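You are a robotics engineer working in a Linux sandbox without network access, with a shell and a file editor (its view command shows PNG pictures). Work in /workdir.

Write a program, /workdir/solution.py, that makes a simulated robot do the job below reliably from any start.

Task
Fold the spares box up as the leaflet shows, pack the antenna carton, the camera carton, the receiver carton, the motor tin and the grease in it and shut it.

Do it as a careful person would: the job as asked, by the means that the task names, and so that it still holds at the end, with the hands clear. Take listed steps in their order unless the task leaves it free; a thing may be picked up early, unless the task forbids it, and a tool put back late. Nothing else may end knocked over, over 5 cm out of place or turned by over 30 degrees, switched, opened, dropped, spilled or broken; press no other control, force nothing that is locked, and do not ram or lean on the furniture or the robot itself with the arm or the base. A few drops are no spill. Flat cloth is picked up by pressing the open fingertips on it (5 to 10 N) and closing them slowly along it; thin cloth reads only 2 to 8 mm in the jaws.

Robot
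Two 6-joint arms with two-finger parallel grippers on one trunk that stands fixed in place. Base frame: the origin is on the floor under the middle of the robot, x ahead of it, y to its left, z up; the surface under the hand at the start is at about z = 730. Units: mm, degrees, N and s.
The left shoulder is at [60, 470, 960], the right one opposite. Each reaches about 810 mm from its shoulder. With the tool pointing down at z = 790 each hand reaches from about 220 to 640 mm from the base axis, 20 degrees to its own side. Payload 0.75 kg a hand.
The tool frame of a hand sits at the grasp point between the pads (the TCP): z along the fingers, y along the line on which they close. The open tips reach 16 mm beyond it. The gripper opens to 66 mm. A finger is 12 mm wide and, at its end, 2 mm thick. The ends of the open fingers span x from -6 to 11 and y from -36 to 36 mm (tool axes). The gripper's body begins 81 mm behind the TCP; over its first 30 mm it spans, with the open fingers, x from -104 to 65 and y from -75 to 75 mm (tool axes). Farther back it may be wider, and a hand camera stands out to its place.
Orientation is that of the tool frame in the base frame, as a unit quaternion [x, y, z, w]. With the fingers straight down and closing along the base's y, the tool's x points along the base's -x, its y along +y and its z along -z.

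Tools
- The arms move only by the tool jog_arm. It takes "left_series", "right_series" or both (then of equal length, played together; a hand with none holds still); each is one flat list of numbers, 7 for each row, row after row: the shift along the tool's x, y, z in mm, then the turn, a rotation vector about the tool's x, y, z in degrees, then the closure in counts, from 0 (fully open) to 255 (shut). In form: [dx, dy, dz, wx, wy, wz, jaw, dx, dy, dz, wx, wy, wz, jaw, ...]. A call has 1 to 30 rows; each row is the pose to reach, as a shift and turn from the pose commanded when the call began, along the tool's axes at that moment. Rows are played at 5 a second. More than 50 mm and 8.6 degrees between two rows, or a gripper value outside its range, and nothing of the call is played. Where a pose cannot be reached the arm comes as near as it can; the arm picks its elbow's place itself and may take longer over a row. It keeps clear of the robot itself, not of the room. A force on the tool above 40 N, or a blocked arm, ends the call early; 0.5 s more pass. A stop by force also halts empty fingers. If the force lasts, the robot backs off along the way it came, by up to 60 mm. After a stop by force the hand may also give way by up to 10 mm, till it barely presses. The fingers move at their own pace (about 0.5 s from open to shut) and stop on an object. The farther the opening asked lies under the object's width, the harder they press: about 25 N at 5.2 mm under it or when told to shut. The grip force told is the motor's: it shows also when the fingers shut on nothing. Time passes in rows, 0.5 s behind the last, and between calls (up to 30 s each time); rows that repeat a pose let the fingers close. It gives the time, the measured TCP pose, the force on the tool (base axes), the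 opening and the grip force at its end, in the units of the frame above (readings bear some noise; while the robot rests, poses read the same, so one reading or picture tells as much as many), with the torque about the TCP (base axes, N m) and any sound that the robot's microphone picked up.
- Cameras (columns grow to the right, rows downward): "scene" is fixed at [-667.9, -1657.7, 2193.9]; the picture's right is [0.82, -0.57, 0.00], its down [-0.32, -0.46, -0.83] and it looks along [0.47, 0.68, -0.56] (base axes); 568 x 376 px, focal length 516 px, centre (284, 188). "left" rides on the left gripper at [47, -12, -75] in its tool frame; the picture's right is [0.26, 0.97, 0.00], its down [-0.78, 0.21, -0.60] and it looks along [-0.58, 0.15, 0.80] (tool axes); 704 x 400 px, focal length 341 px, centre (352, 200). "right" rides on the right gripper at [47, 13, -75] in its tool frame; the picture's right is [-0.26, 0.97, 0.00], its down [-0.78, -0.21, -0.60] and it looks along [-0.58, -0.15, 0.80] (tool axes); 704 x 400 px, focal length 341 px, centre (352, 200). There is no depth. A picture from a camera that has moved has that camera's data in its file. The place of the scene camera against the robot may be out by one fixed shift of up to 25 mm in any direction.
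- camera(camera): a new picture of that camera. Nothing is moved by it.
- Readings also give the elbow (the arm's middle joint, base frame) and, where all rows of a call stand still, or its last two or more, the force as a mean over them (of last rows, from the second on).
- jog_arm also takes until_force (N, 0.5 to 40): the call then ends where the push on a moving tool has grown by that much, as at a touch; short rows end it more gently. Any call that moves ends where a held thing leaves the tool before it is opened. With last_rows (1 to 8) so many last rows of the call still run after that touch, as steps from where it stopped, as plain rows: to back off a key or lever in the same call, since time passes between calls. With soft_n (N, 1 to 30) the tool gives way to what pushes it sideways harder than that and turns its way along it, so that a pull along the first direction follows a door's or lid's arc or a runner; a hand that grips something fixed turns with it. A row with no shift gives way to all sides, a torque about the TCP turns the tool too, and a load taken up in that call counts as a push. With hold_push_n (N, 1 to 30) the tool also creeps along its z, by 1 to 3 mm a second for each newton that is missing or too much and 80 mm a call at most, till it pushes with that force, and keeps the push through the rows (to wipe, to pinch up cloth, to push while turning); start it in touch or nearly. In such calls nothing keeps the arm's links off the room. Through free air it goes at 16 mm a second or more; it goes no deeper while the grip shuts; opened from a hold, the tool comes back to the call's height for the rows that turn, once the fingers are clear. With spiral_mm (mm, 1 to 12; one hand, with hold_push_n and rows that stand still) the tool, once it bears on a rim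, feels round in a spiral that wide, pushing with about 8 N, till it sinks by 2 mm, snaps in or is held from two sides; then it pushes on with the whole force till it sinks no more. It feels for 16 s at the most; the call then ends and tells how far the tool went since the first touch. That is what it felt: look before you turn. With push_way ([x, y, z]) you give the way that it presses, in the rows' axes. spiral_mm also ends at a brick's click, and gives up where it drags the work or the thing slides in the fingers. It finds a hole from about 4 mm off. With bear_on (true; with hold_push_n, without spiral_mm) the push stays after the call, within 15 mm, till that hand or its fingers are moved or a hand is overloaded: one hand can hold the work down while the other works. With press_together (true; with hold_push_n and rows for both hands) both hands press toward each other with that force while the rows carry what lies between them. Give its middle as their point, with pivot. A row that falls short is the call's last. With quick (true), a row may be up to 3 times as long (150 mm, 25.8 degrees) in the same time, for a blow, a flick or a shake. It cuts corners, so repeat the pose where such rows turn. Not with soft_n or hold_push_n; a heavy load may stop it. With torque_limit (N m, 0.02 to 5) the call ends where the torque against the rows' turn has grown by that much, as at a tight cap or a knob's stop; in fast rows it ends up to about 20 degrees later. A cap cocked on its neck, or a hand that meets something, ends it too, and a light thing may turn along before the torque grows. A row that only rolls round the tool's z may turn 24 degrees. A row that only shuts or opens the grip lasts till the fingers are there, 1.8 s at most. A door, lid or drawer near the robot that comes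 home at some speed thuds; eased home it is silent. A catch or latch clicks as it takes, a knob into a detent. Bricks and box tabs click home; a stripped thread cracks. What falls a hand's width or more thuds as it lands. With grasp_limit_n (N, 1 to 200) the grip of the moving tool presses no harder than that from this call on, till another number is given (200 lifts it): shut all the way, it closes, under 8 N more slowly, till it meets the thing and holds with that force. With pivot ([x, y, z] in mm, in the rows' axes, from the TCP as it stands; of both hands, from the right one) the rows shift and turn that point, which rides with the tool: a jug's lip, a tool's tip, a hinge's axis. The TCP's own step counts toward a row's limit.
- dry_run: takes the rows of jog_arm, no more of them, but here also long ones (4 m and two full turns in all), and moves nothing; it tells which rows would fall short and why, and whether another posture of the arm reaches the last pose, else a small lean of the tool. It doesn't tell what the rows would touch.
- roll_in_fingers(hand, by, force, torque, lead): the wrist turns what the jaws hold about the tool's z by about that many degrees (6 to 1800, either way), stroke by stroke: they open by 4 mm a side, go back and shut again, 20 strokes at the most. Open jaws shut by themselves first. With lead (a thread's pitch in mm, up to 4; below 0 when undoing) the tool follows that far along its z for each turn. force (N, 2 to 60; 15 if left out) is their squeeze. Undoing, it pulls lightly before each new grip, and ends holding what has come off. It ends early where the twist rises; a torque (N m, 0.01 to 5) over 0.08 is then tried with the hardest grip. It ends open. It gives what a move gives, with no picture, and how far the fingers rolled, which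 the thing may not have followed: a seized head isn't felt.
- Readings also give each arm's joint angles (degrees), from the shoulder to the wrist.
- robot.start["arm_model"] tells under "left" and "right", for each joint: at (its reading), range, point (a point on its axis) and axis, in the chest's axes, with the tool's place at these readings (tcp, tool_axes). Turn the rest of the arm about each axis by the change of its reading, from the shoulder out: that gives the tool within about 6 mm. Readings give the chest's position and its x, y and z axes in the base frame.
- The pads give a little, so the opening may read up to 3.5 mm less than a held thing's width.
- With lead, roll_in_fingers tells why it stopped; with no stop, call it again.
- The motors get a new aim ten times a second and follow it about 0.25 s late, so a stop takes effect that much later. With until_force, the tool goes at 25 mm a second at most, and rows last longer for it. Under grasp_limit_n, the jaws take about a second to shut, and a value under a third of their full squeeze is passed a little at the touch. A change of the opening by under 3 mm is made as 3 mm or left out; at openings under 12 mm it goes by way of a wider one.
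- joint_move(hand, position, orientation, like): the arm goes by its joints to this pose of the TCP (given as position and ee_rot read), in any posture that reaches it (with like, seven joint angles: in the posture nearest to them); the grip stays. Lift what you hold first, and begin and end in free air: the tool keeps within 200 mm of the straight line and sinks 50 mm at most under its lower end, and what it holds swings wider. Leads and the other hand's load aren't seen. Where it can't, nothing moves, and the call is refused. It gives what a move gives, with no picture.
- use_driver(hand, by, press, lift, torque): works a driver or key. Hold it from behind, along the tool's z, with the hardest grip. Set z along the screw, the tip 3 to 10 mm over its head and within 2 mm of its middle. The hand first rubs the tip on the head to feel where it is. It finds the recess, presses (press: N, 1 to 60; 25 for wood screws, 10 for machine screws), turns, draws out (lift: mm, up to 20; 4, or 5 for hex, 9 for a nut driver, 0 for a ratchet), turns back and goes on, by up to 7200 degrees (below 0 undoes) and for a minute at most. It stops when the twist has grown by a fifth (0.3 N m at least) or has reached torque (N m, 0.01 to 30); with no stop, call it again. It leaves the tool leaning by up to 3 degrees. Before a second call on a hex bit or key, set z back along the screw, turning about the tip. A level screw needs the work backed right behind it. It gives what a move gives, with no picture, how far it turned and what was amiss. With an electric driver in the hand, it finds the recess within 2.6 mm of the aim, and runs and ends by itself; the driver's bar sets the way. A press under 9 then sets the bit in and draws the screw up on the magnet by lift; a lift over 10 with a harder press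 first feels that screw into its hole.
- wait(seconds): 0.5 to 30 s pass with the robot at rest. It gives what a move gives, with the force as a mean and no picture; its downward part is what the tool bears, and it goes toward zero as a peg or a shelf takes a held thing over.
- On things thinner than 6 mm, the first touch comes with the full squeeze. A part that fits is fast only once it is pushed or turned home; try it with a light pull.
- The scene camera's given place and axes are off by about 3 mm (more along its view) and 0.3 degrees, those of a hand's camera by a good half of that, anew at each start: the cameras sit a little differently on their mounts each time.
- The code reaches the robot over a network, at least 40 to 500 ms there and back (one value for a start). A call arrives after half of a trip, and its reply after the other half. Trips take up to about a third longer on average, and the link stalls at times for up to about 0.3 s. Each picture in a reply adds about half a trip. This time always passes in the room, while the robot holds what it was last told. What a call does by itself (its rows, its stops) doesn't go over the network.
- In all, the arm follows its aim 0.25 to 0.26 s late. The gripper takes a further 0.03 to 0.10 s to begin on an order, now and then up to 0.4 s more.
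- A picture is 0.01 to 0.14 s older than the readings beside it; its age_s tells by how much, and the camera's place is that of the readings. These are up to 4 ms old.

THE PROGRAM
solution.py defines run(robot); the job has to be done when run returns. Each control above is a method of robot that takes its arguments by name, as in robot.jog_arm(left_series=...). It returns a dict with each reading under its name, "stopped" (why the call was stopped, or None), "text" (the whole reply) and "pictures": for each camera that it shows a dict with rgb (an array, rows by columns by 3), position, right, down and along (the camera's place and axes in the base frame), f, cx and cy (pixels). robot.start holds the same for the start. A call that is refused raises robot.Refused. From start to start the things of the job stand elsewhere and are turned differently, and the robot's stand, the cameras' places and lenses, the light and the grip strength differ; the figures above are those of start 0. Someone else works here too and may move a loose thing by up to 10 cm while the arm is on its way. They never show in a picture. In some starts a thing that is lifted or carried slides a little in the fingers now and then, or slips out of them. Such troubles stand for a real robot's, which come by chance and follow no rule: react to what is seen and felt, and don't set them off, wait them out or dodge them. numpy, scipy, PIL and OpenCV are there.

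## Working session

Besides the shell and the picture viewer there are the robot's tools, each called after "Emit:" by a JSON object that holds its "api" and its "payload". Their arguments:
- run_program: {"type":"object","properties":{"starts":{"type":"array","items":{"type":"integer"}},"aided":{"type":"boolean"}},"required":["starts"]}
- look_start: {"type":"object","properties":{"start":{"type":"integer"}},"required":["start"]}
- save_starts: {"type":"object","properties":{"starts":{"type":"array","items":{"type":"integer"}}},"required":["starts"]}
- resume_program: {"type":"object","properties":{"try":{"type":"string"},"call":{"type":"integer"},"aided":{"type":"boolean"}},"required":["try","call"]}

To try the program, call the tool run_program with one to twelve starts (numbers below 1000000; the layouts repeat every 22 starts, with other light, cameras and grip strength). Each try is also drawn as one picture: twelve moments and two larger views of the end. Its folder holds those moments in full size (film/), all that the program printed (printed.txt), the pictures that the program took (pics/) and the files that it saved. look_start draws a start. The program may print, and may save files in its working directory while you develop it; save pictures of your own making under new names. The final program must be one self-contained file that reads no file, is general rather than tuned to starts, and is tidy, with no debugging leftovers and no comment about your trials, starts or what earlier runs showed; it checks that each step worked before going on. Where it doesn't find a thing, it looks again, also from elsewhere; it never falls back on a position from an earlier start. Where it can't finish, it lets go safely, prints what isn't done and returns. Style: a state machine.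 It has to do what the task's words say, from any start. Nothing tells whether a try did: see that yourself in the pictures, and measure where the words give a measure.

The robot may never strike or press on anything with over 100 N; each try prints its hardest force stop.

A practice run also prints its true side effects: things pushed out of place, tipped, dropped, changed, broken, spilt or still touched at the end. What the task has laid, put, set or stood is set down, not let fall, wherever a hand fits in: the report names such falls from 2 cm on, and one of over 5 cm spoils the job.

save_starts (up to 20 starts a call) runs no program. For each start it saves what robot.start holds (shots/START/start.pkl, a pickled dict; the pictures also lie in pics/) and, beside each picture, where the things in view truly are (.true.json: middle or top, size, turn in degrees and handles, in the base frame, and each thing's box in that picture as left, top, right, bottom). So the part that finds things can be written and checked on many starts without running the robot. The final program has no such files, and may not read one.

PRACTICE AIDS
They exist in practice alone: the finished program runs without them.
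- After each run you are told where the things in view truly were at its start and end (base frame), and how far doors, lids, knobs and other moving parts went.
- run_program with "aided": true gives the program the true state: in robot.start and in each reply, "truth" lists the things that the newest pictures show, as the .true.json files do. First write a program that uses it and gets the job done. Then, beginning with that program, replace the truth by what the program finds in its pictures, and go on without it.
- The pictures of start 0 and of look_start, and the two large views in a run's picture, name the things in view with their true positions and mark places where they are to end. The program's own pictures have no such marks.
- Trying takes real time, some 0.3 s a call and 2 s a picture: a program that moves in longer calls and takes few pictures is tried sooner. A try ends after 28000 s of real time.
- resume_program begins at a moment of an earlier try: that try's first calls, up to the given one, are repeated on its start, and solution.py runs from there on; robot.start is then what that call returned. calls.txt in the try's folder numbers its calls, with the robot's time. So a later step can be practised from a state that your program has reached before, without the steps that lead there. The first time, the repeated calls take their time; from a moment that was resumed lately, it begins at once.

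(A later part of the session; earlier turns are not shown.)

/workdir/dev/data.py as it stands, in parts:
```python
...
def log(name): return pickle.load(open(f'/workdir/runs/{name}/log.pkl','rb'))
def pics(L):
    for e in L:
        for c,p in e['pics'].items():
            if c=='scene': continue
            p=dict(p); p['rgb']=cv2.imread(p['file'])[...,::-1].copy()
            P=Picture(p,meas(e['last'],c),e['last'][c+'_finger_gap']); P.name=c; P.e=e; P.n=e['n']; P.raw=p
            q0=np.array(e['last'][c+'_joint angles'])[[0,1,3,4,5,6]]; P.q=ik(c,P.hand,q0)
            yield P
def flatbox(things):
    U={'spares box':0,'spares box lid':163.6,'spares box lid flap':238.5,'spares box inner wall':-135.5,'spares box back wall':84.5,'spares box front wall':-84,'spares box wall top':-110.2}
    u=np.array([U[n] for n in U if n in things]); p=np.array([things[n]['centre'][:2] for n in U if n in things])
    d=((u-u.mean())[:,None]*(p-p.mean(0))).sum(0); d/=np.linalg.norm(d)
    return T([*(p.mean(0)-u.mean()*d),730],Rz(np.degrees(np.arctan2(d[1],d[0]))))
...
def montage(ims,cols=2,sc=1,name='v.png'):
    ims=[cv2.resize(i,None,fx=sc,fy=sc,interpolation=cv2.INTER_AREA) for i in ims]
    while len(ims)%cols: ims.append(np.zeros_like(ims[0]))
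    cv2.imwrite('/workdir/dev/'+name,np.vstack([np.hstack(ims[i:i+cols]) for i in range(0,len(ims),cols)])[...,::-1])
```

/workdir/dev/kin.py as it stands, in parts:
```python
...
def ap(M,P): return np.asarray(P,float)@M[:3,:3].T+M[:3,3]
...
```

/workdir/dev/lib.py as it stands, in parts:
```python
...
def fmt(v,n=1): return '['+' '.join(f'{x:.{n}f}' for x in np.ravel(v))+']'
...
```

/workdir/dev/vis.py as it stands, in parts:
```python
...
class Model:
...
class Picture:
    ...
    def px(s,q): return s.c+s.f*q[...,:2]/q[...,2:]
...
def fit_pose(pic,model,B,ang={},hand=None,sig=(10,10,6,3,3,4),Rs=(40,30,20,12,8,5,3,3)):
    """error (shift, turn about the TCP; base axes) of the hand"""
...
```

```bash
cd /workdir/dev; cat ops.py ops2.py
```

```text
from mot import *
UPZ=lambda M,d: T([0,0,d])@M
def rest(h): return T([330,SIDE[h]*260,900],Rx(-SIDE[h]*15)@DOWN)
def move_item(b,h,name,xy,yaw2=None):
    t=b.things[name]; c=np.array(t['centre']); yaw=t['yaw'] if t['size'][0]!=t['size'][1] else 0
    yaw=(yaw+90)%180-90; yaw2=yaw if yaw2 is None else yaw2
    A=tip([c[0],c[1],734],Rz(yaw)@DOWN); B=tip([xy[0],xy[1],735],Rz(yaw2)@DOWN)
    b.reach(**{h:W(UPZ(A,60),66)}); b.play(step=12,**{h:A}); b.play(**{h:W(A,t['size'][1]-6)},hold=2,tag='grip')
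    b.play(**{h:[UPZ(A,35),UPZ(B,35),B]}); b.play(**{h:[W(B,66),W(B,66),UPZ(B,80)]},tag='put')
def hold(b,h,F,x,y,N=14,lean=25,z=3,turn=0):
    R=Rx(lean)@Rz(turn)@DOWN
    b.reach(**{h:[W(place(F,h,[x,y,70],R),0),place(F,h,[x,y,z+10],R)]})
    b.play(step=4,tag='hold',**{h:[place(F,h,[x,y,z],R),W(None,None,[0,0,-N])]})
def unhold(b,h):
    M=b.pose(h); b.arm[h]['M']=M
    b.play(step=10,**{h:[W(M),UPZ(M,10),UPZ(M,80)]})
def cs(a): return np.cos(np.radians(a)),np.sin(np.radians(a))
def lift(b,h,F,x,d,Rad,top=55,lean=10,push=10,dbg=False):
    """hinge at y=-d of frame F, flap of radius Rad lying towards -y"""
    R=Rx(lean)@DOWN; off=(3,-33,16); P=lambda y,z: place(F,h,[x,y,z],R,off); I=inv(F)
    at=lambda: ap(I@b.pose(h),(3,33*SIDE[h],16))*[1,-SIDE[h],1]
    V=lambda y,z: vec(F,h,[0,y,z])
    y0=-d-Rad-8
    b.reach(**{h:[W(P(y0,50),66),P(y0,6)]})
    b.play(step=3,**{h:P(y0,-2.5)}); z0=at()[2]
    b.arm[h]['M']=P(y0,z0)
    b.play(step=3,**{h:[W(P(y0+3,z0),None,V(0,-1)),W(P(-d-Rad,z0),None,V(2,-2)),W(None,None,V(push,-2))]})
    e=at(); print('   table z',round(z0,1),'edge at',fmt(e-[x,-d-Rad,0]))
    d=-e[1]-Rad; b.arm[h]['M']=P(e[1],z0)
    def A(a):
        c,s_=cs(a); ft=a/50
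        return W(P(-d-Rad*c,z0+Rad*s_),None,V(push*c+ft*s_,-push*s_+ft*c))
    angs=[0,2,5]+list(np.arange(10,top,6.))+[top]
    if dbg:
        for k in range(0,len(angs),3): b.play(step=5,tag=f'a{angs[k:k+3][-1]}',**{h:[A(a) for a in angs[k:k+3]]})
    else: b.play(step=5,tag=f'lift {top}',**{h:[A(a) for a in angs]})
    c,s_=cs(top); M=A(top).M
    b.play(step=8,tag='let go',**{h:[W(M),P(-d-(Rad+5)*c-3,(Rad+5)*s_),P(y0-4,Rad*s_)]})
def sweep(b,h,F,x,d,Rad,top,lean=20,a0=22,r2=None,endF=3,dbg=False):
    R=Rx(lean)@DOWN; off=(3,-33,16); P=lambda y,z: place(F,h,[x,y,z],R,off)
    V=lambda y,z: vec(F,h,[0,y,z]); r2=r2 or Rad*0.68
    b.reach(**{h:[W(P(-d-Rad-10,20),66),P(-d-Rad-8,4)]})
    def A(a):
        r=np.interp(a,[5,30,70],[Rad-2,Rad-7,r2]); c,s_=cs(a); ft=np.interp(a,[0,90,180],[0.5,2,endF])
        return W(P(-d-r*c,r*s_+1.5+3*a/180),None,V(ft*s_,ft*c))
    angs=list(np.arange(5,top,8.))+[top]
    if dbg:
        for k in range(0,len(angs),3): b.play(step=5,tag=f'a{angs[k:k+3][-1]}',**{h:[A(a) for a in angs[k:k+3]]})
    else: b.play(step=5,tag=f'sweep {top}',hold=2,**{h:[A(a) for a in angs]})
    b.play(step=8,tag='back',**{h:[W(A(a).M) for a in np.arange(top-10,60,-12)]+[P(-d-22,35),P(-d-22,75)]})
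from ops import *
def hinge(F,h,x,d):
    """frame on the hinge that lies d toward h's side of F"""
    return F@T([x,SIDE[h]*d,0])
PAD=(3,-33,16)
class Finger:
    """outer open finger of hand h, working in hinge frame G (flap toward -y)"""
    def __init__(s,b,h,G): s.b=b; s.h=h; s.G=G
    def w(s,y,z,lean,fy=0,fz=0,gap=66,x=0):
        return W(place(s.G,s.h,[x,y,z],Rx(lean)@DOWN,(3,-gap/2,16)),gap,vec(s.G,s.h,[0,fy,fz]))
    def at(s):
        g=s.b.r[s.h+'_finger_gap']
        return ap(inv(s.G)@s.b.pose(s.h),(3,g/2*SIDE[s.h],16))*[1,-SIDE[s.h],1]
    def play(s,ws,dbg=0,tag='',**kw):
        if dbg:
            for k in range(0,len(ws),dbg): s.b.play(tag=f'{tag} {k}',**{s.h:ws[k:k+dbg]},**kw); print('      at',fmt(s.at()))
        else: return s.b.play(tag=tag,**{s.h:ws},**kw)
def lift2(b,h,G,R,top=45,lean=0,push=13,dbg=0,need=4.5):
    f=Finger(b,h,G); y0=-R-9
    b.reach(**{h:[f.w(y0,50,lean),f.w(y0,6,lean)]})
    f.play([f.w(y0,-3,lean)],step=3); z0=f.at()[2]
    b.arm[h]['M']=f.w(y0,z0,lean).M
    f.play([f.w(y0+3,z0,lean,0,-2),f.w(-R,z0,lean,2,-3),f.w(-R,z0,lean,push,-3)],step=3)
    e=f.at(); print('   table z',round(z0,1),'edge at',fmt(e-[0,-R,0]))
    y=e[1]+R; b.arm[h]['M']=f.w(e[1],z0,lean).M
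    def A(a):
        c,s_=cs(a); ft=need*min(a/14,1); p=np.interp(a,[0,20,45],[push,push,push*0.6])
        return f.w(y-R*c,z0+R*s_,lean+a/4,p*c+ft*s_,-p*s_+ft*c)
    f.play([A(a) for a in [0,2,5]+list(np.arange(10,top,5.))+[top]],dbg,'lift',step=5)
    e=f.at(); r=np.hypot(e[1]-y,e[2]-z0); a=np.degrees(np.arctan2(e[2]-z0,y-e[1])); print(f'   r={r:.1f} a={a:.0f}')
    b.arm[h]['M']=b.pose(h); L=lean+top/4
    f.play([f.w(e[1],e[2],L),f.w(e[1]-8,e[2]+2,L),f.w(y0-6,e[2],L)],0,'let go',step=8)
    return y,z0
def sweep2(b,h,G,R,top,y=0,z0=0,lean=(30,22),dbg=0,need=3.5,gapend=66,r2=None):
    f=Finger(b,h,G); r2=r2 or R*0.7
    b.reach(**{h:[f.w(y-R-12,z0+20,lean[0]),f.w(y-R-8,z0+2,lean[0])]})
    def A(a):
        r=np.interp(a,[0,30,70],[R-2,R-9,r2]); c,s_=cs(a); ft=need*np.interp(a,[10,90,180],[0,0.8,1.3])
        return f.w(y-r*c-1.5*s_,z0+1.5+r*s_-1.5*c,np.interp(a,[30,90],lean),ft*s_,ft*c,np.interp(a,[100,150],[66,gapend]))
    f.play([A(a) for a in list(np.arange(2,top,8.))+[top]],dbg,f'sweep {top}',step=5,hold=0 if dbg else 2)
    back=[A(a) for a in np.arange(top-10,top*0.5,-12)]
    for w in back: w.F*=0
    f.play(back+[f.w(y-R*0.9,R*0.8,lean[1]),f.w(y-R*0.9,R+30,lean[1])],0,'back',step=8)
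def ear(b,h,F,end,sigma0=87,sigma=84,top=156,r=34,zt=27,dbg=0,e1=-39):
    """end=-1 front, +1 back"""
    def P(e,sg=sigma,z=zt):
        S=T([end*58,-86,1.5],Rx(90-sg))@T(R=Rz(end*e))
        M=S@tip([end*r,0,z],Rz(0 if end>0 else 180)@DOWN)
        return F@(MIR@M@MIR if h=='left' else M)
    A=P(e1,sigma0,75)
    q=ik(h,A,b.q(h))
    b.reach(turn=8,**{h:[W(A,36),P(e1,sigma0,50)]})
    b.play(step=10,tag='pinch',**{h:[W(P(e1,sigma0)),W(None,0),W(None,0),W(None,0)]})
    es=list(np.arange(e1,top,8.))+[top]
    ws=[W(P(e)) for e in es]
    if dbg:
        for k in range(0,len(ws),dbg): b.play(turn=8,tag=f'e{es[k:k+dbg][-1]}',**{h:ws[k:k+dbg]})
    else: b.play(turn=8,tag=f'ear {top}',hold=1,**{h:ws})
    e0=0.6*(top-14)
    b.play(turn=8,tag='back',**{h:[W(P(e)) for e in np.linspace(top,e0,9)]+[W(P(e0,sigma0),20),W(None,20)]})
    b.play(step=12,tag='up',**{h:P(e0,sigma0,80)})
def turnbox(b,h,F2,sigma=86):
    F=b.box()
    def P(F,sg,z=28):
        M=T([0,-86,1.5],Rx(90-sg))@tip([0,0,z],DOWN)
        return F@(MIR@M@MIR if h=='left' else M)
    b.reach(turn=8,**{h:[W(P(F,85,80),30),P(F,85,50)]})
    b.play(step=10,tag='pinch',**{h:[W(P(F,85)),W(None,0),W(None,0),W(P(F,sigma))]})
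    b.play(step=12,turn=5,tag='turn',**{h:[P(interp(F,F2,t),sigma) for t in np.linspace(0,1,7)[1:]]})
    b.play(step=10,tag='free',**{h:[W(P(F2,sigma),34),W(P(F2,sigma,80))]})
def roll(b,h,G,dbg=0):
    """G: frame on the front wall hinge"""
    f=Finger(b,h,G)
    def B(y,z,lean,gap,fy=0,fz=0):
        return W(place(G,h,[0,y,z],Rx(lean)@DOWN,(3,gap/2+1,16)),gap,vec(G,h,[0,fy,fz]))
    r=72
    def S(a):
        c,s_=cs(a); ft=np.interp(a,[40,90],[0,3])
        return B(-r*c-3*s_,1.5+r*s_-3*c,20,50,ft*s_,ft*c)
    b.reach(**{h:[B(-110,110,20,50),B(-110,42,20,50)]})
    f.play([S(a) for a in np.arange(45,91,9)],dbg,'upright',step=8)
    def Rl(t):
        c,s_=cs(t); h2=np.array([0,46.4])+7.6*np.array(cs(t/2))[::-1]
        p=h2+24*np.array([s_,c])+2.5*np.array([-c,s_]); ft=np.interp(t,[0,30,180],[3,7,7])
        lean=np.interp(t,[60,150],[20,3])
        gap=np.interp(t,[0,60,90],[50,45,p[0]+3]) if t<90 else p[0]+2
        return B(p[0],p[1],lean,gap,ft*c*(t<90),-ft*s_)
    f.play([Rl(t) for t in np.arange(10,171,10)],dbg,'roll',step=8)
    f.play([B(5.5,21,2,0)]*4,0,'squeeze')
    f.play([B(12,21,2,18),B(12,21,2,18),B(12,70,2,18)],0,'open',step=12)
def chain(fw,wt,iw):
    """H2 point and direction of inner wall in hinge frame (y,z)"""
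    d=lambda a: np.array([-cs(a)[0],cs(a)[1]])
    return np.array([0,1.5])+45*d(fw)+7.6*d(fw+wt), d(fw+wt+iw)
def crease_inner(b,h,G,fw0=41,fw1=18,top=84,rho=14,dbg=0):
    def P(fw,wt,iw,rho=rho,gap=None):
        p,d=chain(fw,wt,iw); p=p+rho*d
        return W(place(G,h,[0,*p],Rx(90-fw-wt-iw)@DOWN),gap)
    b.reach(**{h:[P(fw0,0,0,75,36),P(fw0,0,0,55)]})
    b.play(step=10,tag='pinch',**{h:[P(fw0,0,0),W(None,0),W(None,0),W(None,0)]})
    ws=[P(fw0+(fw1-fw0)*t,min(10,60*t),top*t) for t in np.linspace(0,1,13)[1:]]
    Finger(b,h,G).play(ws,dbg,'crease')
    b.play(tag='back',**{h:[P(fw0-10,0,45),P(fw0-10,0,45,gap=20),P(fw0-10,0,45,gap=20),P(fw0-10,0,45,70)]})
def roll2(b,h,G,dbg=0,fw0=26):
    f=Finger(b,h,G)
    def B(y,z,lean,gap,fy=0,fz=0):
        return W(place(G,h,[0,y,z],Rx(lean)@DOWN,(3,gap/2+1,16)),gap,vec(G,h,[0,fy,fz]))
    def P(fw,wt,iw,rho,lean,ft,gap=None):
        p,d=chain(fw,wt,iw); n=np.array([d[1],-d[0]]); p=p+rho*d-2.5*n
        return B(*p,lean,gap or (p[0]+4)/cs(lean)[0],ft*n[0]*(n[0]>0),ft*n[1])
    b.reach(**{h:[B(-72,110,15,52),B(-72,46,15,52)]})
    f.play([P(fw0+(90-fw0)*t,5*t,40+18*t,24,15,4*t,52) for t in np.linspace(0,1,7)],dbg,'upright',step=8)
    ws=[P(90,5+7*t,58+22*t,24,15,4+5*t,52-10*t) for t in np.linspace(0,1,4)[1:]]
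    ws+=[P(90,12+73*t,80,24+7*t,15-13*t,9) for t in np.linspace(0,1,9)[1:]]
    f.play(ws,dbg,'roll',step=8)
    f.play([B(5.5,19,2,0)]*4,0,'squeeze')
    f.play([B(12,19,2,18),B(12,19,2,18),B(12,70,2,18)],0,'open',step=12)
def brace(b,h,B,u=28,N=14,lean=25,vin=40,vout=87.5):
    """B box frame; straddle the left side (v>0)"""
    R=Ry(lean)@Rx(4)@DOWN
    def P(z,gap,F=(0,0,0)): return W(B@tip([u,vin,z],R,(3,-gap/2,16)),gap,F)
    b.reach(turn=8,**{h:[P(90,66),P(14,66)]})
    b.play(step=4,tag='brace',**{h:[P(3,66),P(3,66,[0,0,-N])]})
    b.play(step=3,tag='upright',hold=2,**{h:[P(3,g,[0,0,-N]) for g in np.linspace(66,vout-vin,4)]})
def roll3(b,h,G,dbg=0,fw0=26,fw=74):
    f=Finger(b,h,G)
    def B(y,z,lean,gap,fy=0,fz=0):
        return W(place(G,h,[0,y,z],Rx(lean)@DOWN,(3,gap/2+1,16)),gap,vec(G,h,[0,fy,fz]))
    def P(fw,wt,iw,rho,lean,fy,fz,gap):
        p,d=chain(fw,wt,iw); n=np.array([d[1],-d[0]]); p=p+rho*d-2.5*n
        return B(*p,lean,gap,fy,fz)
    b.reach(**{h:[B(-72,110,15,54),B(-72,46,15,54)]})
    f.play([P(fw0+(fw-fw0)*t,5*t,40+14*t,28,15,3*t,0,54) for t in np.linspace(0,1,6)],dbg and 6,'upright',step=8)
    K=np.array([[fw,5,54,28,15,3,0,54],[fw,12,80,28,15,1,-7,54],[fw+2,40,82,28,12,0,-9,50],[fw+8,65,82,29,8,-2,-7,38],[fw+14,85,82,30,3,0,-2,14]],float)
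    ws=[P(*(K[i]+(K[i+1]-K[i])*t)) for i in range(4) for t in (1/3,2/3,1)]
    f.play(ws,dbg,'roll',step=8)
    f.play([B(5.5,17,2,0)]*4,0,'squeeze')
    f.play([B(12,17,2,18),B(12,17,2,18),B(12,70,2,18)],0,'open',step=12)
def away(b,h):
    b.play(**{h:UPZ(b.pose(h),30)}); b.play(turn=8,**{h:rest(h)})
def roll4(b,h,G,K,dbg=0,sub=2):
    """K rows: fw,wt,iw,rho,lean,fy,fz,gap"""
    f=Finger(b,h,G); K=np.array(K,float)
    def B(y,z,lean,gap,fy=0,fz=0):
        return W(place(G,h,[0,y,z],Rx(lean)@DOWN,(3,gap/2+1,16)),gap,vec(G,h,[0,fy,fz]))
    def P(fw,wt,iw,rho,lean,fy,fz,gap):
        p,d=chain(fw,wt,iw); n=np.array([d[1],-d[0]]); p=p+rho*d-2.5*n
        return B(*p,lean,gap,fy,fz)
    b.reach(**{h:[B(-85,110,15,54),B(-85,46,15,54)]})
    f.play([P(*(K[0]+(K[1]-K[0])*t)) for t in np.linspace(0,1,6)],dbg and 6,'upright',step=8)
    ws=[P(*(K[i]+(K[i+1]-K[i])*t/sub)) for i in range(1,len(K)-1) for t in range(1,sub+1)]
    f.play(ws,dbg,'roll',step=8)
    f.play([B(5.5,17,2,0)]*4,0,'squeeze')
    f.play([B(12,17,2,18),B(12,17,2,18),B(12,70,2,18)],0,'open',step=12)
def crease_top(b,h,G,fw0=41,fw1=14,top=92,rho=1,dbg=0):
    def P(fw,wt,rho=rho,gap=None):
        p,d=chain(fw,wt,0); p=p+(rho-7.6)*d
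        return W(place(G,h,[0,*p],Rx(90-fw-wt)@DOWN),gap)
    b.reach(**{h:[P(fw0,0,85,30),P(fw0,0,62)]})
    b.play(step=10,tag='pinch',**{h:[P(fw0,0),W(None,0),W(None,0),W(None,0)]})
    ws=[P(fw0+(fw1-fw0)*t,top*t) for t in np.linspace(0,1,13)[1:]]
    Finger(b,h,G).play(ws,dbg,'crease')
    b.play(tag='back',**{h:[P(fw0-10,45),P(fw0-10,45,gap=20),P(fw0-10,45,gap=20),P(fw0-10,45,75)]})
def carry(b,h,F2,at='left'):
    """pinch a wall of the locked tray and move the box to F2"""
    F=b.box()
    L={'left':tip([0,86,28],DOWN),'right':tip([0,-86,28],DOWN),'front':tip([-57.7,0,28],Rz(-90)@DOWN)}[at]
    b.reach(turn=8,**{h:[W(UPZ(F@L,60),36),UPZ(F@L,25)]})
    b.play(step=10,tag='pinch',**{h:[W(F@L),W(None,0),W(None,0),W(None,0)]})
    b.play(step=15,turn=6,tag='carry',**{h:[interp(F,F2,t)@L for t in np.linspace(0,1,7)[1:]]})
    b.play(step=10,tag='free',**{h:[W(F2@L,36),W(F2@L,36),W(UPZ(F2@L,60))]})
def hold2(b,h,F,x,y,N=16,lean=30,z=3,gap=66,turn=90):
    R=Rx(lean)@Rz(turn)@DOWN
    b.reach(turn=8,**{h:[W(place(F,h,[x,y,70],R),gap),place(F,h,[x,y,z+10],R)]})
    b.play(step=4,tag='hold',**{h:[place(F,h,[x,y,z],R),W(None,None,[0,0,-N])]})
def sweep3(b,h,G,R,top,y=0,z0=0,dbg=0,need=6,a0=15):
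    """closed fingers"""
    f=Finger(b,h,G); r2=R*0.72
    b.reach(**{h:[f.w(y-R-16,z0+25,33,gap=0),f.w(y-R-10,z0+2,33,gap=0)]})
    def A(a):
        r=np.interp(a,[0,30,70],[R-2,R-9,r2]); c,s_=cs(a); ft=need*np.interp(a,[10,90,180],[0,0.8,1.3])
        return f.w(y-r*c-3.5*s_,z0+1.5+r*s_-1.5*c,np.interp(a,[70,150],[33,18]),ft*s_,ft*c,0)
    f.play([A(a) for a in list(np.arange(2,top,8.))+[top]],dbg,f'sweep {top}',step=5,hold=0 if dbg else 2)
    back=[A(a) for a in np.arange(top-10,top*0.5,-12)]
    for w in back: w.F*=0
    f.play(back+[f.w(y-R*0.6,R*0.8,30,gap=0),f.w(y-R*0.6,R+30,25,gap=0)],0,'back',step=8)
def stop(b,h,F,z=36,lean=35,N=0):
    """F: frame with -y toward the front of the box"""
    G=hinge(F,h,0,63); f=Finger(b,h,G)
    b.reach(turn=8,**{h:[f.w(-25,90,lean,gap=0),f.w(-14,z,lean,gap=0)]})
    f.play([f.w(-4,z,lean,gap=0)],0,'stop',step=4)
def dirn(a): return np.array([-cs(a)[0],cs(a)[1]])
def pull_back(b,h,G,fl0=62,fl1=40,top=80,dbg=0):
    f=Finger(b,h,G)
    def P(a,fl,rho=13,gap=None,pull=0,ft=0):
        p=np.array([0,1.5])+158*dirn(a)+rho*dirn(a+fl); Fv=pull*dirn(a)+ft*dirn(a+90)
        return W(place(G,h,[0,*p],Rx(90-a-fl)@DOWN),gap,vec(G,h,[0,*Fv]))
    b.reach(**{h:[P(0,fl0,75,34),P(0,fl0,45)]})
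    b.play(step=10,tag='pinch',**{h:[P(0,fl0),W(None,0),W(None,0),W(None,0)]})
    f.play([P(top*t,fl0+(fl1-fl0)*t,pull=4,ft=2) for t in np.linspace(0,1,13)[1:]],dbg,'pull',step=15)
    e=0.57*(top-13)
    b.play(step=15,tag='back',**{h:[P(a,fl0) for a in np.linspace(top-10,e,4)]+[P(e,fl0,gap=24),P(e,fl0,gap=24),P(e,fl0,60)]})
def lidpt(bw,lid,r,off=3.5): return np.array([0,1.5])+45.3*dirn(bw)+r*dirn(bw+lid)-off*dirn(bw+lid+90)
def stroke(b,h,G,K,dbg=0,sub=3,tag='stroke'):
    """rows: bw,lid,r,lean,force"""
    f=Finger(b,h,G); K=np.array(K,float)
    def P(bw,lid,r,lean,ft,off=3.5): return f.w(*lidpt(bw,lid,r,off),lean,*(ft*dirn(bw+lid+90)),0)
    b.reach(**{h:[P(*K[0][:4],0,25)]})
    f.play([P(*(K[i]+(K[i+1]-K[i])*t/sub)) for i in range(len(K)-1) for t in range(i>0,sub+1)],dbg,tag,step=10)
def hem_pinch(b,h,F,lean=4,z=14,N=6):
    G=hinge(F,h,0,57.7); P=lambda z:place(G,h,[0,0,z],Rx(lean)@DOWN)
    b.reach(turn=8,**{h:[W(P(90),40),P(55)]})
    b.play(step=10,tag='hem pinch',**{h:[W(P(z)),W(None,0),W(None,0),W(None,0),W(None,0,[0,0,-N])]})
def hem_free(b,h):
    M=b.pose(h); b.arm[h]['M']=M
    b.play(step=12,**{h:[W(M,36),W(M,36),UPZ(M,70)]})
def fork(b,h,G,K,dbg=0,sub=3,tag='fork',off=1.5):
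    """rows: bw,lid,r,lean,force,pull,gap"""
    f=Finger(b,h,G); K=np.array(K,float)
    def P(bw,lid,r,lean,ft,pull,gap): return f.w(*lidpt(bw,lid,r,off),lean,*(ft*dirn(bw+lid+90)+pull*dirn(bw+lid)),gap)
    f.play([P(*(K[i]+(K[i+1]-K[i])*t/sub)) for i in range(len(K)-1) for t in range(i>0,sub+1)],dbg,tag,step=12)
def corner_hold(b,h,F,N=15):
    f=Finger(b,h,hinge(F,h,0,63))
    b.reach(turn=8,**{h:[f.w(-25,90,45,gap=36),f.w(-10,34,45,gap=36)]})
    f.play([f.w(-1,34,45,gap=36),f.w(-1,39,45,0,0,gap=24),f.w(-1,40,45,0,0,gap=12),f.w(-1,40,45,0,-N,gap=12),f.w(-1,40,45,0,-N,gap=12)],0,'corner',step=4)
    print('    at',fmt(f.at()))
def squeeze_ear(b,h,B,side,z=24,dbg=0,lean=0):
    """back ear on the side v=side*86"""
    def P(x,y,zz=z,gap=66): return W(B@tip([58+x,side*(86-y),zz],Ry(lean)@DOWN,(3,-side*gap/2,16)),gap)
    b.reach(turn=8,**{h:[P(32,22,80),P(32,22,50)]})
    ws=[P(28,22),P(8,22),P(-24,22),P(-28,20,gap=40),P(-28,10,gap=16),P(-28,4.5,gap=0),P(-28,4.5,gap=0),P(-28,4.5,gap=0)]
    Finger(b,h,B).play(ws,dbg,'squeeze',step=12)
    b.play(step=12,tag='off',**{h:[P(-28,20,gap=30),P(-28,20,gap=30),P(-28,20,85,gap=30)]})
def corner_path(b,h,G,K,dbg=0,sub=3,tag='lid'):
    """rows: bw,lid,r,off,lean,fy,fz"""
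    f=Finger(b,h,G); K=np.array(K,float)
    def P(bw,lid,r,off,lean,fy,fz): return f.w(*lidpt(bw,lid,r,off),lean,fy,fz,0)
    b.reach(**{h:[P(*K[0])]})
    f.play([P(*(K[i]+(K[i+1]-K[i])*t/sub)) for i in range(len(K)-1) for t in range(1,sub+1)],dbg,tag,step=10)
LAYOUT=[('camera carton','left',-19,-46,'v',0),('receiver carton','left',-14,48,'v',0),('motor tin','right',-10,2,'u',0),('grease','right',30,-46,'v',0),('antenna carton','right',38,26,'u',-14)]
def pack(b,name,h,u,v,ax,off):
    t=b.things[name]; c=np.array(t['centre']); L,Wd,H=t['size']; B=b.box()
    I1=B@T([u,v,3],Rz(0 if ax=='v' else 90))
    lean=SIDE[h]*18 if ax=='v' else 0
    best=None
    for flip in (0,180):
        Gp=tip([off,0,H-11],Ry(lean)@Rz(flip)@DOWN)
        for yaw in (range(0,360,15) if L==Wd else (t['yaw'],t['yaw']+180)):
            I0=T([c[0],c[1],730],Rz(yaw)); qs=[ik(h,UPZ(I@Gp,d),b.q(h)) for I in (I0,I1) for d in (0,60)]
            if min(map(margin,qs))<3: continue
            cost=abs(qs[0][5]-qs[2][5])+0.5*abs(qs[2][5])+abs(qs[0][3])+abs(qs[2][3])
            if best is None or cost<best[0]: best=(cost,I0@Gp,I1@Gp)
    _,A,P=best
    b.home(h,UPZ(A,90)); b.reach(**{h:W(UPZ(A,30),66)}); b.play(step=12,**{h:A}); b.play(**{h:W(A,Wd-6)},hold=2,tag='grip '+name)
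    b.reach(turn=8,**{h:[UPZ(A,60),UPZ(P,58)]})
    b.play(step=10,tag='down',**{h:[UPZ(P,0)]}); b.play(step=10,**{h:[W(P,Wd+4),W(P,Wd+4),UPZ(P,80)]},tag='put')
    t=b.things[name]; print('   at',fmt(ap(inv(b.box()),t['centre'])),t['yaw'],t['tilt'])
```

```bash
cd /workdir/dev; cat vis.py data.py; cat /tmp/f.py; cat ../runs/053_start0/solution.py
```

```text
import numpy as np, cv2
from kin import *
CARD=3.0
def rectp(u0,u1,v0,v1): return [(u0,v0),(u1,v0),(u1,v1),(u0,v1)]
GEO=dict(side=131.5,sideu=58.5,eb=89.5,et=129.5,fe=117,be=109,fwv=86.5,wtv=83,iwv=82,iw=157,bwv=86.5,lidv=82,wing=117,w0=112.5,w1=152,w2=196,w3=210,fl=257,fv0=76,fv1=64,lid=220,bw=107.3,fw=106.4,basev=86.5,ch=20,chh=10)
def panels(g=GEO):
    class G: pass
    G.__dict__; G=type('G',(),g)
    P={'base':(None,(0,0),(1,0),rectp(-61.5,62,-G.basev,G.basev)),
       'FW':('base',(-61.5,0),(0,1),rectp(-G.fw,-61.5,-G.fwv,G.fwv)),
       'WT':('FW',(-106.4,0),(0,1),rectp(-114,-106.4,-G.wtv,G.wtv)),
       'IW':('WT',(-114,0),(0,1),rectp(-G.iw,-114,-G.iwv,G.iwv)),
       'BW':('base',(62,0),(0,-1),rectp(62,G.bw,-G.bwv,G.bwv)),
       'LID':('BW',(107.3,0),(0,-1),rectp(107.3,G.lid,-G.lidv,G.lidv)),
       'FLAP':('LID',(220,0),(0,-1),[(220,-G.fv0),(G.fl,-G.fv1),(G.fl,G.fv1),(220,G.fv0)])}
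    for n,s in (('L',1),('R',-1)):
        m=lambda pts:[(u,s*v) for u,v in pts][::s]
        P[n+'S']=('base',(0,s*86),(s,0),m(rectp(-G.sideu,G.sideu,86,G.side)))
        P[n+'FE']=(n+'S',(-58,0),(0,1),m([(-G.fe,G.eb),(-58,G.eb),(-58,G.et),(G.ch-G.fe,G.et),(-G.fe,G.et-G.chh)]))
        P[n+'BE']=(n+'S',(58,0),(0,-1),m([(58,G.eb),(G.be,G.eb),(G.be,G.et-G.chh),(G.be-G.ch,G.et),(58,G.et)]))
        arc=[(G.w0+(G.w1-G.w0)*a,82+(G.wing-82)*d) for a,d in ((1,1),(.645,.8),(.34,.545),(.14,.315),(.04,.14),(0,0))]
        P[n+'W']=('LID',(0,s*80.5),(s,0),m([(G.w3,82),(G.w2,G.wing)]+arc))
        P[n+'T']=('IW',(-157,0),(0,1),m(rectp(-G.iw-3,-G.iw,30,63)))
    return P
class Model:
    def __init__(s,g=GEO,counts=None):
        s.P=panels(g); s.names=list(s.P); pts=[]; tan=[]; own=[]; s.corners=[]; s.counts=[]; eid=[]
        for i,(n,(_,_,_,poly)) in enumerate(s.P.items()):
            poly=np.array(poly,float)
            s.corners.append(np.array([[*p,z] for z in (0,CARD) for p in poly]))
            for a,b in zip(poly,np.roll(poly,-1,0)):
                L=np.linalg.norm(b-a); k=counts[len(s.counts)] if counts else int(L/4); s.counts.append(k)
                for t in (np.arange(k)+0.5)/max(k,1):
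                    for z in (0,CARD): pts.append([*(a+(b-a)*t),z]); tan.append([*(b-a)/L,0]); own.append(i); eid.append(len(s.counts)-1)
        s.pts=np.array(pts); s.tan=np.array(tan); s.own=np.array(own); s.eid=np.array(eid)
    def frames(s,ang):
        F={}
        for n,(par,at,axis,_) in s.P.items():
            if par is None: F[n]=np.eye(4); continue
            a=ang.get(n,0); c=np.array([*at,CARD/2])
            F[n]=F[par]@T(c,rv(np.array([*axis,0])*a))@T(-c) if a else F[par]
        return np.array([F[n] for n in s.names])
    def points(s,ang,idx=slice(None)):
        F=s.frames(ang)[s.own[idx]]
        return np.einsum('nij,nj->ni',F[:,:3,:3],s.pts[idx])+F[:,:3,3],np.einsum('nij,nj->ni',F[:,:3,:3],s.tan[idx])
FINGER=[np.array([(x,y,17.5) for x in (-2,9) for y in (0,2.5)]+[(x,y,-47) for x in (-27,27) for y in (5,26)],float),
        np.array([(x,y,z) for x in (-27,29) for y in (5,30) for z in (-47,-72)],float)]
class Picture:
    def __init__(s,p,hand=None,gap=66):
        s.rgb=p['rgb']; s.f=p['f']; s.c=np.array([p['cx'],p['cy']])-0.5; s.shape=s.rgb.shape[:2]
        U,_,V=np.linalg.svd(np.array([p['right'],p['down'],p['along']]).T)
        s.cam=T(p['position'],U@V); s.hand=hand; s.gap=gap
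        s.free=np.ones(s.shape,np.uint8)
        if hand is not None:
            s.mount=inv(hand)@s.cam
            for sg in (1,-1):
                for P in FINGER: s.fill(s.free,ap(inv(s.mount),(P+[0,gap/2,0])*[1,sg,1]),0)
            s.free=cv2.erode(s.free,np.ones((7,7),np.uint8))
        f=np.log(cv2.GaussianBlur(s.rgb.astype(np.float32),(0,0),0.7)+4)
        a=f[...,0]-f[...,2]; b=f[...,1]-(f[...,0]+f[...,2])/2; s.lum=f.mean(2)
        ok=(s.free>0)&(s.lum>np.log(35))
        s.white=(np.percentile(a[ok],8)+0.05,np.median(b[ok&(a<np.percentile(a[ok],30))]))
        s.warm=a-s.white[0]; s.green=b-s.white[1]
    def px(s,q): return s.c+s.f*q[...,:2]/q[...,2:]
    def fill(s,mask,q,value):
        """convex hull of camera-frame points, cut at the near plane"""
        near=3.0; a=q[q[:,2]>near]; b=q[q[:,2]<=near]
        if not len(a): return
        if len(b):
            t=((a[:,None,2]-near)/(a[:,None,2]-b[None,:,2]))[...,None]
            a=np.vstack([a,(a[:,None]+(b[None]-a[:,None])*t).reshape(-1,3)])
        cv2.fillConvexPoly(mask,cv2.convexHull(np.round(s.px(a)*8).astype(np.int32)),value,shift=3)
    def sample(s,img,x,nearest=False):
        x=x.astype(np.float32)
        return cv2.remap(img,x[...,0],x[...,1],cv2.INTER_NEAREST if nearest else cv2.INTER_LINEAR,borderValue=0)
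def outline(pic,model,M,ang):
    """M: box frame in camera frame. sample indices on the silhouette, pixel, outward normal"""
    mask=np.zeros(pic.shape,np.uint8)
    for F,c in zip(model.frames(ang),model.corners): pic.fill(mask,ap(M@F,c),1)
    P,Tn=model.points(ang); q=ap(M,P); t=Tn@M[:3,:3].T
    idx=np.flatnonzero(q[:,2]>20); q=q[idx]; t=t[idx]; x=pic.px(q)
    d=pic.px(q+t)-x; n=np.c_[d[:,1],-d[:,0]]/(np.linalg.norm(d,axis=1)[:,None]+1e-9)
    ks=np.array([-4,-2.5,-1.3,0,1.3,2.5,4]); X=x[:,None]+n[:,None]*ks[:,None]
    m=pic.sample(mask,X,True); fr=pic.sample(pic.free,X,True).all(1)
    pos=(m[:,:2].all(1))&(~m[:,4:].any(1)); neg=(m[:,5:].all(1))&(~m[:,:3].any(1))
    keep=fr&(pos|neg); n[neg]*=-1
    return idx[keep],x[keep],n[keep],mask
def edges(pic,x,n,R):
    """offset along n of the card's edge, nan where none"""
    st=max(0.5,R/16); k=max(3,int(round(2.5/st))); N=int(R/st)+k; ts=np.arange(-N,N+1)*st
    X=x[:,None]+n[:,None]*ts[:,None]
    a=pic.sample(pic.warm,X); g=pic.sample(pic.green,X); fr=pic.sample(pic.free,X,True)>0
    bad=~fr|(a>1.0)|(a<-0.3)|(np.abs(g-0.02)>0.16)
    v=np.clip(a,-0.1,0.55); cs_=np.cumsum(np.pad(v,((0,0),(1,0))),1); cb=np.cumsum(np.pad(bad,((0,0),(1,0))),1)
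    i=np.arange(k,2*N+1-k); inn=(cs_[:,i]-cs_[:,i-k])/k; out=(cs_[:,i+k+1]-cs_[:,i+1])/k
    sc=np.where((cb[:,i+k+1]-cb[:,i-k]>0)|(inn<0.25)|(out>0.33),0,inn-out)
    j=np.argmax(np.minimum(sc,0.3)*0+sc*(1-0.35*(ts[i]/R)**2),1); r=np.arange(len(x)); jj=np.clip(j,1,len(i)-2)
    s0,s1,s2=sc[r,jj-1],sc[r,jj],sc[r,jj+1]; den=np.minimum(s0-2*s1+s2,-1e-4)
    off=ts[i][jj]+st*np.clip(0.5*(s0-s2)/den,-1,1)
    return np.where((s1>0.16)&(j==jj)&(s0>0)&(s2>0),off,np.nan)
def se3(d): return T(d[:3],rv(d[3:6]))
def fit_pose(pic,model,B,ang={},hand=None,sig=(10,10,6,3,3,4),Rs=(40,30,20,12,8,5,3,3)):
    """error (shift, turn about the TCP; base axes) of the hand"""
    H=pic.hand if hand is None else hand; d=np.zeros(6); sig=np.array(sig,float)
    def M(d): return inv(T(H[:3,3]+d[:3],rv(d[3:])@H[:3,:3])@pic.mount)@B
    for R in Rs:
        idx,x,n,mask=outline(pic,model,M(d),ang)
        if len(idx)<10: return None
        off=edges(pic,x,n,R); ok=~np.isnan(off)
        if ok.sum()<10: return None
        P=model.points(ang,idx[ok])[0]; tgt=x[ok]+n[ok]*off[ok,None]; nn=n[ok]
        res=lambda d:((pic.px(ap(M(d),P))-tgt)*nn).sum(1)
        for it in range(4):
            r=res(d); J=np.array([(res(d+e*0.01)-r)/0.01 for e in np.eye(6)]).T
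            sc=max(0.5,R/4/(1+it*0.5)); w=1/(1+(r/sc)**2)/sc**2/4
            A=J.T@(J*w[:,None])+np.diag(1/sig**2); d=d-np.linalg.solve(A,J.T@(w*r)+d/sig**2)
    r=res(d)
    return dict(d=d,cov=np.linalg.inv(A),n=len(idx),good=int((np.abs(r)<1.5).sum()),rms=float(np.sqrt(np.mean(np.minimum(r*r,2.25)))),idx=idx[ok],tgt=tgt,nn=nn,r=r,x=x,M=M(d))
import pickle,glob,cv2,numpy as np
from vis import *
from lib import meas,fmt,SHORT
def log(name): return pickle.load(open(f'/workdir/runs/{name}/log.pkl','rb'))
def pics(L):
    for e in L:
        for c,p in e['pics'].items():
            if c=='scene': continue
            p=dict(p); p['rgb']=cv2.imread(p['file'])[...,::-1].copy()
            P=Picture(p,meas(e['last'],c),e['last'][c+'_finger_gap']); P.name=c; P.e=e; P.n=e['n']; P.raw=p
            q0=np.array(e['last'][c+'_joint angles'])[[0,1,3,4,5,6]]; P.q=ik(c,P.hand,q0)
            yield P
def flatbox(things):
    U={'spares box':0,'spares box lid':163.6,'spares box lid flap':238.5,'spares box inner wall':-135.5,'spares box back wall':84.5,'spares box front wall':-84,'spares box wall top':-110.2}
    u=np.array([U[n] for n in U if n in things]); p=np.array([things[n]['centre'][:2] for n in U if n in things])
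    d=((u-u.mean())[:,None]*(p-p.mean(0))).sum(0); d/=np.linalg.norm(d)
    return T([*(p.mean(0)-u.mean()*d),730],Rz(np.degrees(np.arctan2(d[1],d[0]))))
def draw(P,model,M,ang={},fit=None):
    im=P.rgb.copy(); idx,x,n,_=outline(P,model,M,ang)
    for a in x: cv2.circle(im,tuple(np.round(a).astype(int)),1,(255,0,0),-1)
    if fit:
        for a,r in zip(fit['tgt'],fit['r']): im[int(round(a[1]))%400,int(round(a[0]))%704]=(0,255,0) if abs(r)<1.5 else (0,0,255)
    return im[::-1,::-1].copy()
def montage(ims,cols=2,sc=1,name='v.png'):
    ims=[cv2.resize(i,None,fx=sc,fy=sc,interpolation=cv2.INTER_AREA) for i in ims]
    while len(ims)%cols: ims.append(np.zeros_like(ims[0]))
    cv2.imwrite('/workdir/dev/'+name,np.vstack([np.hstack(ims[i:i+cols]) for i in range(0,len(ims),cols)])[...,::-1])
import sys; sys.path.insert(0,'/workdir/dev')
from data import *
import time
model=Model(); out=[]; ims=[]
for s in (0,3,8,11,17,19):
    L=log(f'053_start{s}'); B=flatbox(L[-1]['things'])
    for P in sorted(pics(L),key=lambda P:P.name):
        t=time.time(); f=fit_pose(P,model,B)
        if f is None: print(s,P.n,P.name,'none'); continue
        if s in (0,3): print(s,P.n,P.name[0],fmt(P.q,0),'d',fmt(f['d']),'sd',fmt(np.sqrt(np.diag(f['cov']))),f['good'],f['n'],f"{f['rms']:.2f} {time.time()-t:.2f}s")
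        out.append(dict(s=s,call=P.n,h=P.name,q=P.q,H=P.hand,mount=P.mount,B=B,**f))
        if s==0 and P.n in (2,5,12,24): ims.append(draw(P,model,f['M'],{},f))
pickle.dump(out,open('/tmp/fits.pkl','wb')); montage(ims)
print(np.median([o['good']/o['n'] for o in out]),np.median([o['rms'] for o in out]),sum(o['good']/o['n']<0.6 for o in out),len(out))
import sys; sys.path.insert(0,'/workdir/dev')
from ops2 import *
import vis
def view(h,pos,pitch):
    c,s=cs(pitch); pos=np.array(pos,float)
    return lookat(h,pos,pos+[s,0,-c],[1,0,0.3] if pitch>10 else [1,0,0])
def run(robot):
    b=Mover(robot); b.report=lambda *a: None
    model=vis.Model(); rng=np.random.default_rng(int(abs(robot.start['left_position'][0])*10))
    try:
        for pitch in (15,30,45):
            b.play(turn=8,step=40,hold=1,left=view('left',[300,230,1130],pitch),right=view('right',[300,-130,1130],pitch))
            b.cam('left'); b.cam('right')
        B=b.box()
        for h in HANDS:
            o=OTHER[h]; b.play(turn=8,step=40,**{o:T([330,SIDE[o]*400,1000],DOWN)})
            p0=robot.start['pictures'][h]; pic=vis.Picture(p0,meas(robot.start,h)); n=0
            while n<9:
                p=np.array([rng.uniform(260,500),SIDE[h]*rng.uniform(-60,200),rng.uniform(800,880)])
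                M=T(p,Rx(-SIDE[h]*rng.uniform(0,45))@Rz(0 if n<4 else rng.uniform(-170,170))@DOWN)
                q=ik(h,M,b.q(h))
                if margin(q)<6 or q[2]<28 or abs(q[3])>90: continue
                from clear import handpts
                hp=ap(M,handpts(h,66))
                if hp[:,2].min()<765 or ((hp[:,0]<190)&(hp[:,2]<870)).any(): continue
                idx,x,nn,_=vis.outline(pic,model,inv(M@pic.mount)@B,{})
                if len(idx)<70 or np.linalg.eigvalsh(nn.T@nn)[0]<15 or np.linalg.eigvalsh(np.cov(x.T))[0]<55**2: continue
                b.home(h,UPZ(M,50)); b.play(hold=1,free=True,**{h:W(M,66)}); b.cam(h); b.play(**{h:UPZ(M,50)}); n+=1
    finally: b.save()
```

```bash
cd /workdir/dev; cat > /tmp/g.py <<'E'
import sys; sys.path.insert(0,'/workdir/dev')
from data import *
import vis
Ps=[]
for s in (0,3,8,11,17,19):
    L=log(f'053_start{s}'); B=flatbox(L[-1]['things'])
    for P in pics(L):
        P.B=B; P.s=s; 
        Ps.append(P)
        if len(Ps)>=70: break
    if len(Ps)>=70: break
model=Model()
# rectified top view from best fits
def rect(P,M,z=3,sc=3):
    u,v=np.meshgrid(np.arange(-175,275,1/sc),np.arange(145,-145,-1/sc)); q=ap(M,np.stack([u,v,0*u+z],-1))
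    x=P.px(q).astype(np.float32); return cv2.remap(P.rgb,x[...,0],x[...,1],cv2.INTER_LINEAR)
ims=[]
for P in Ps:
    f=fit_pose(P,model,P.B)
    if f and P.n in (1,2,3,4) : print(P.s,P.n,P.name,f['good'],f['n'],f['rms'])
    if f and P.s==3 and P.n in (2,):
        im=rect(P,f['M'])
        for n,(_,_,_,poly) in model.P.items():
            p=np.array([[(u+175)*3,(145-v)*3] for u,v in poly]); cv2.polylines(im,[np.round(p*8).astype(np.int32)],True,(255,0,0),1,cv2.LINE_AA,3)
        ims.append(im); print(f['good'],f['n'])
montage(ims,1)
E
python /tmp/g.py
```

```text
0 2 left 250 379 0.7955001131824674
0 3 right 278 328 0.6840127080733625
3 2 left 246 381 0.6108617052941099
246 381
3 3 right 207 245 0.5031320196741643
8 2 left 187 295 0.6739018296394457
8 3 right 192 224 0.7427524486700285
```

View /workdir/dev/v.png

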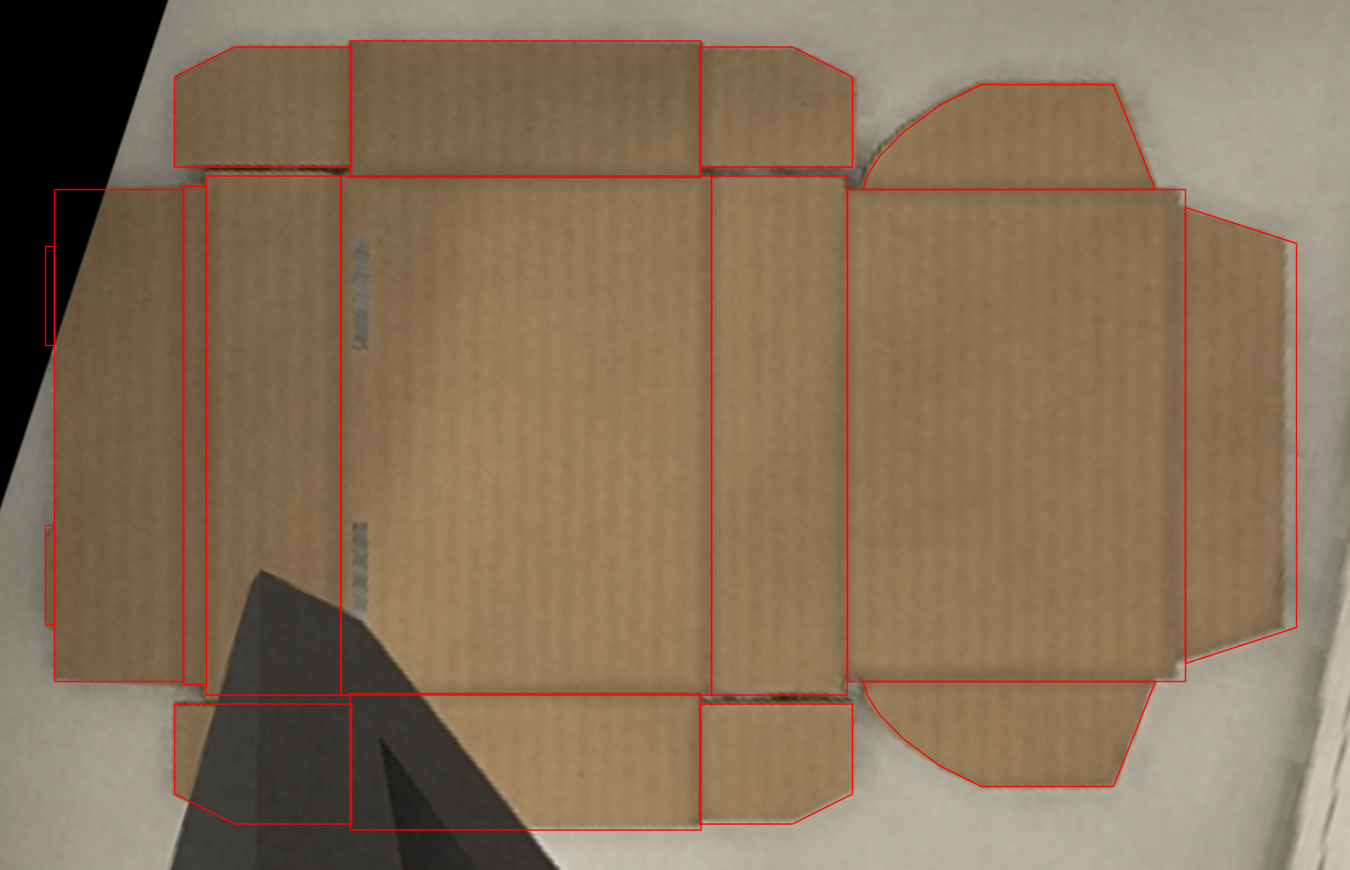

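```bash
cd /workdir/dev; cat > /tmp/t.py <<'E'
import sys; sys.path.insert(0,'/workdir/dev')
from data import *
for s in (3,):
    L=log(f'053_start{s}'); th=L[-1]['things']; B=flatbox(th)
    for n,t in th.items():
        if 'spares' in n: print(n,fmt(ap(inv(B),t['centre'])),{k:v for k,v in t.items() if k not in('name','centre','box')})
    print(L[1]['pics'] or L[2]['pics'])
E
python /tmp/t.py
```

```text
spares box [0.6 -0.2 1.0] {'size': [173.0, 123.0, 3.0], 'yaw': -76.0, 'tilt': 0, 'foot_top_z': [730.0, 733.0]}Traceback (most recent call last):
  File "/tmp/t.py", line 6, in <module>
    if 'spares' in n: print(n,fmt(ap(inv(B),t['centre'])),{k:v for k,v in t.items() if k not in('name','centre','box')})
                                            ~^^^^^^^^^^
KeyError: 'centre'
```

```bash
cd /workdir/dev; sed -i "s/fmt(ap(inv(B),t\['centre'\]))/fmt(ap(inv(B),t.get('centre',t.get('top',[0,0,0]))))/" /tmp/t.py; python /tmp/t.py
```

```text
spares box [0.6 -0.2 1.0] {'size': [173.0, 123.0, 3.0], 'yaw': -76.0, 'tilt': 0, 'foot_top_z': [730.0, 733.0]}
spares box inside [1.5 -0.4 3.0] {'top': [362.0, 155.0, 733.0], 'size': [146.0, 86.0], 'yaw': -76.0}
spares box left back ear [83.9 108.6 1.0] {'handles': [[436.0, 277.0, 731.0]], 'moves': 'turns', 'axis': [0.25, -0.97, 0.0], 'pivot': [390.0, 276.0, 731.0], 'now': 0.0, 'shut_open': [90.0, 0.0]}
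spares box left lid wing [165.9 98.1 1.0] {'handles': [[504.0, 306.0, 731.0]], 'moves': 'turns', 'axis': [0.97, 0.25, 0.0], 'pivot': [499.0, 275.0, 731.0], 'now': 0.0, 'shut_open': [90.0, 0.0]}
spares box left side [0.5 109.2 1.0] {'moves': 'turns', 'axis': [0.97, 0.25, 0.0], 'pivot': [339.0, 239.0, 731.0], 'now': 0.0, 'shut_open': [90.0, 0.0]}
spares box right front ear [-87.0 -109.0 1.0] {'handles': [[281.0, 27.0, 731.0]], 'moves': 'turns', 'axis': [-0.25, 0.97, 0.0], 'pivot': [331.0, 34.0, 731.0], 'now': -0.0, 'shut_open': [90.0, 0.0]}
spares box right side [0.6 -109.6 1.0] {'moves': 'turns', 'axis': [-0.97, -0.25, 0.0], 'pivot': [382.0, 71.0, 731.0], 'now': 0.0, 'shut_open': [90.0, 0.0]}
spares box back wall [84.2 0.2 1.0] {'moves': 'turns', 'axis': [0.25, -0.97, 0.0], 'pivot': [420.0, 170.0, 731.0], 'now': -0.0, 'shut_open': [90.0, 0.0]}
spares box left front ear [-86.3 108.6 1.0] {'handles': [[230.0, 225.0, 731.0]], 'moves': 'turns', 'axis': [-0.25, 0.97, 0.0], 'pivot': [277.0, 247.0, 731.0], 'now': -0.0, 'shut_open': [90.0, 0.0]}
spares box lid [163.5 -0.4 1.0] {'moves': 'turns', 'axis': [0.25, -0.97, 0.0], 'pivot': [464.0, 181.0, 731.0], 'now': -0.0, 'shut_open': [90.0, 0.0]}
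spares box inner wall [-135.5 0.4 1.0] {'handles': [[216.0, 118.0, 731.0]], 'moves': 'turns', 'axis': [-0.25, 0.97, 0.0], 'pivot': [251.0, 127.0, 731.0], 'now': 0.0, 'shut_open': [90.0, 0.0]}
spares box front wall [-84.1 -0.3 1.0] {'moves': 'turns', 'axis': [-0.25, 0.97, 0.0], 'pivot': [301.0, 140.0, 731.0], 'now': -0.0, 'shut_open': [90.0, 0.0]}
spares box wall top [-109.8 0.0 1.0] {'moves': 'turns', 'axis': [-0.25, 0.97, 0.0], 'pivot': [257.0, 129.0, 731.0], 'now': -0.0, 'shut_open': [90.0, 0.0]}
spares box right back ear [84.3 -109.2 1.0] {'handles': [[486.0, 79.0, 731.0]], 'moves': 'turns', 'axis': [0.25, -0.97, 0.0], 'pivot': [444.0, 63.0, 731.0], 'now': 0.0, 'shut_open': [90.0, 0.0]}
spares box right lid wing [166.3 -99.1 1.0] {'handles': [[559.0, 91.0, 731.0]], 'moves': 'turns', 'axis': [-0.97, -0.25, 0.0], 'pivot': [539.0, 116.0, 731.0], 'now': 0.0, 'shut_open': [90.0, 0.0]}
spares box lid flap [238.0 0.3 1.0] {'handles': [[602.0, 216.0, 731.0]], 'moves': 'turns', 'axis': [0.25, -0.97, 0.0], 'pivot': [573.0, 209.0, 731.0], 'now': 0.0, 'shut_open': [90.0, 0.0]}
{'left': {'position': array([ 299.2,  232.3, 1134.6]), 'right': array([ 8.000e-04,  9.999e-01, -1.300e-02]), 'down': array([0.9605, 0.0029, 0.2783]), 'along': array([ 0.2783, -0.0126, -0.9605]), 'f': 340.6, 'cx': 352.0, 'cy': 200.0, 'age_s': 0.045, 'file': '/workdir/runs/053_start3/im_002_left.png'}}
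```

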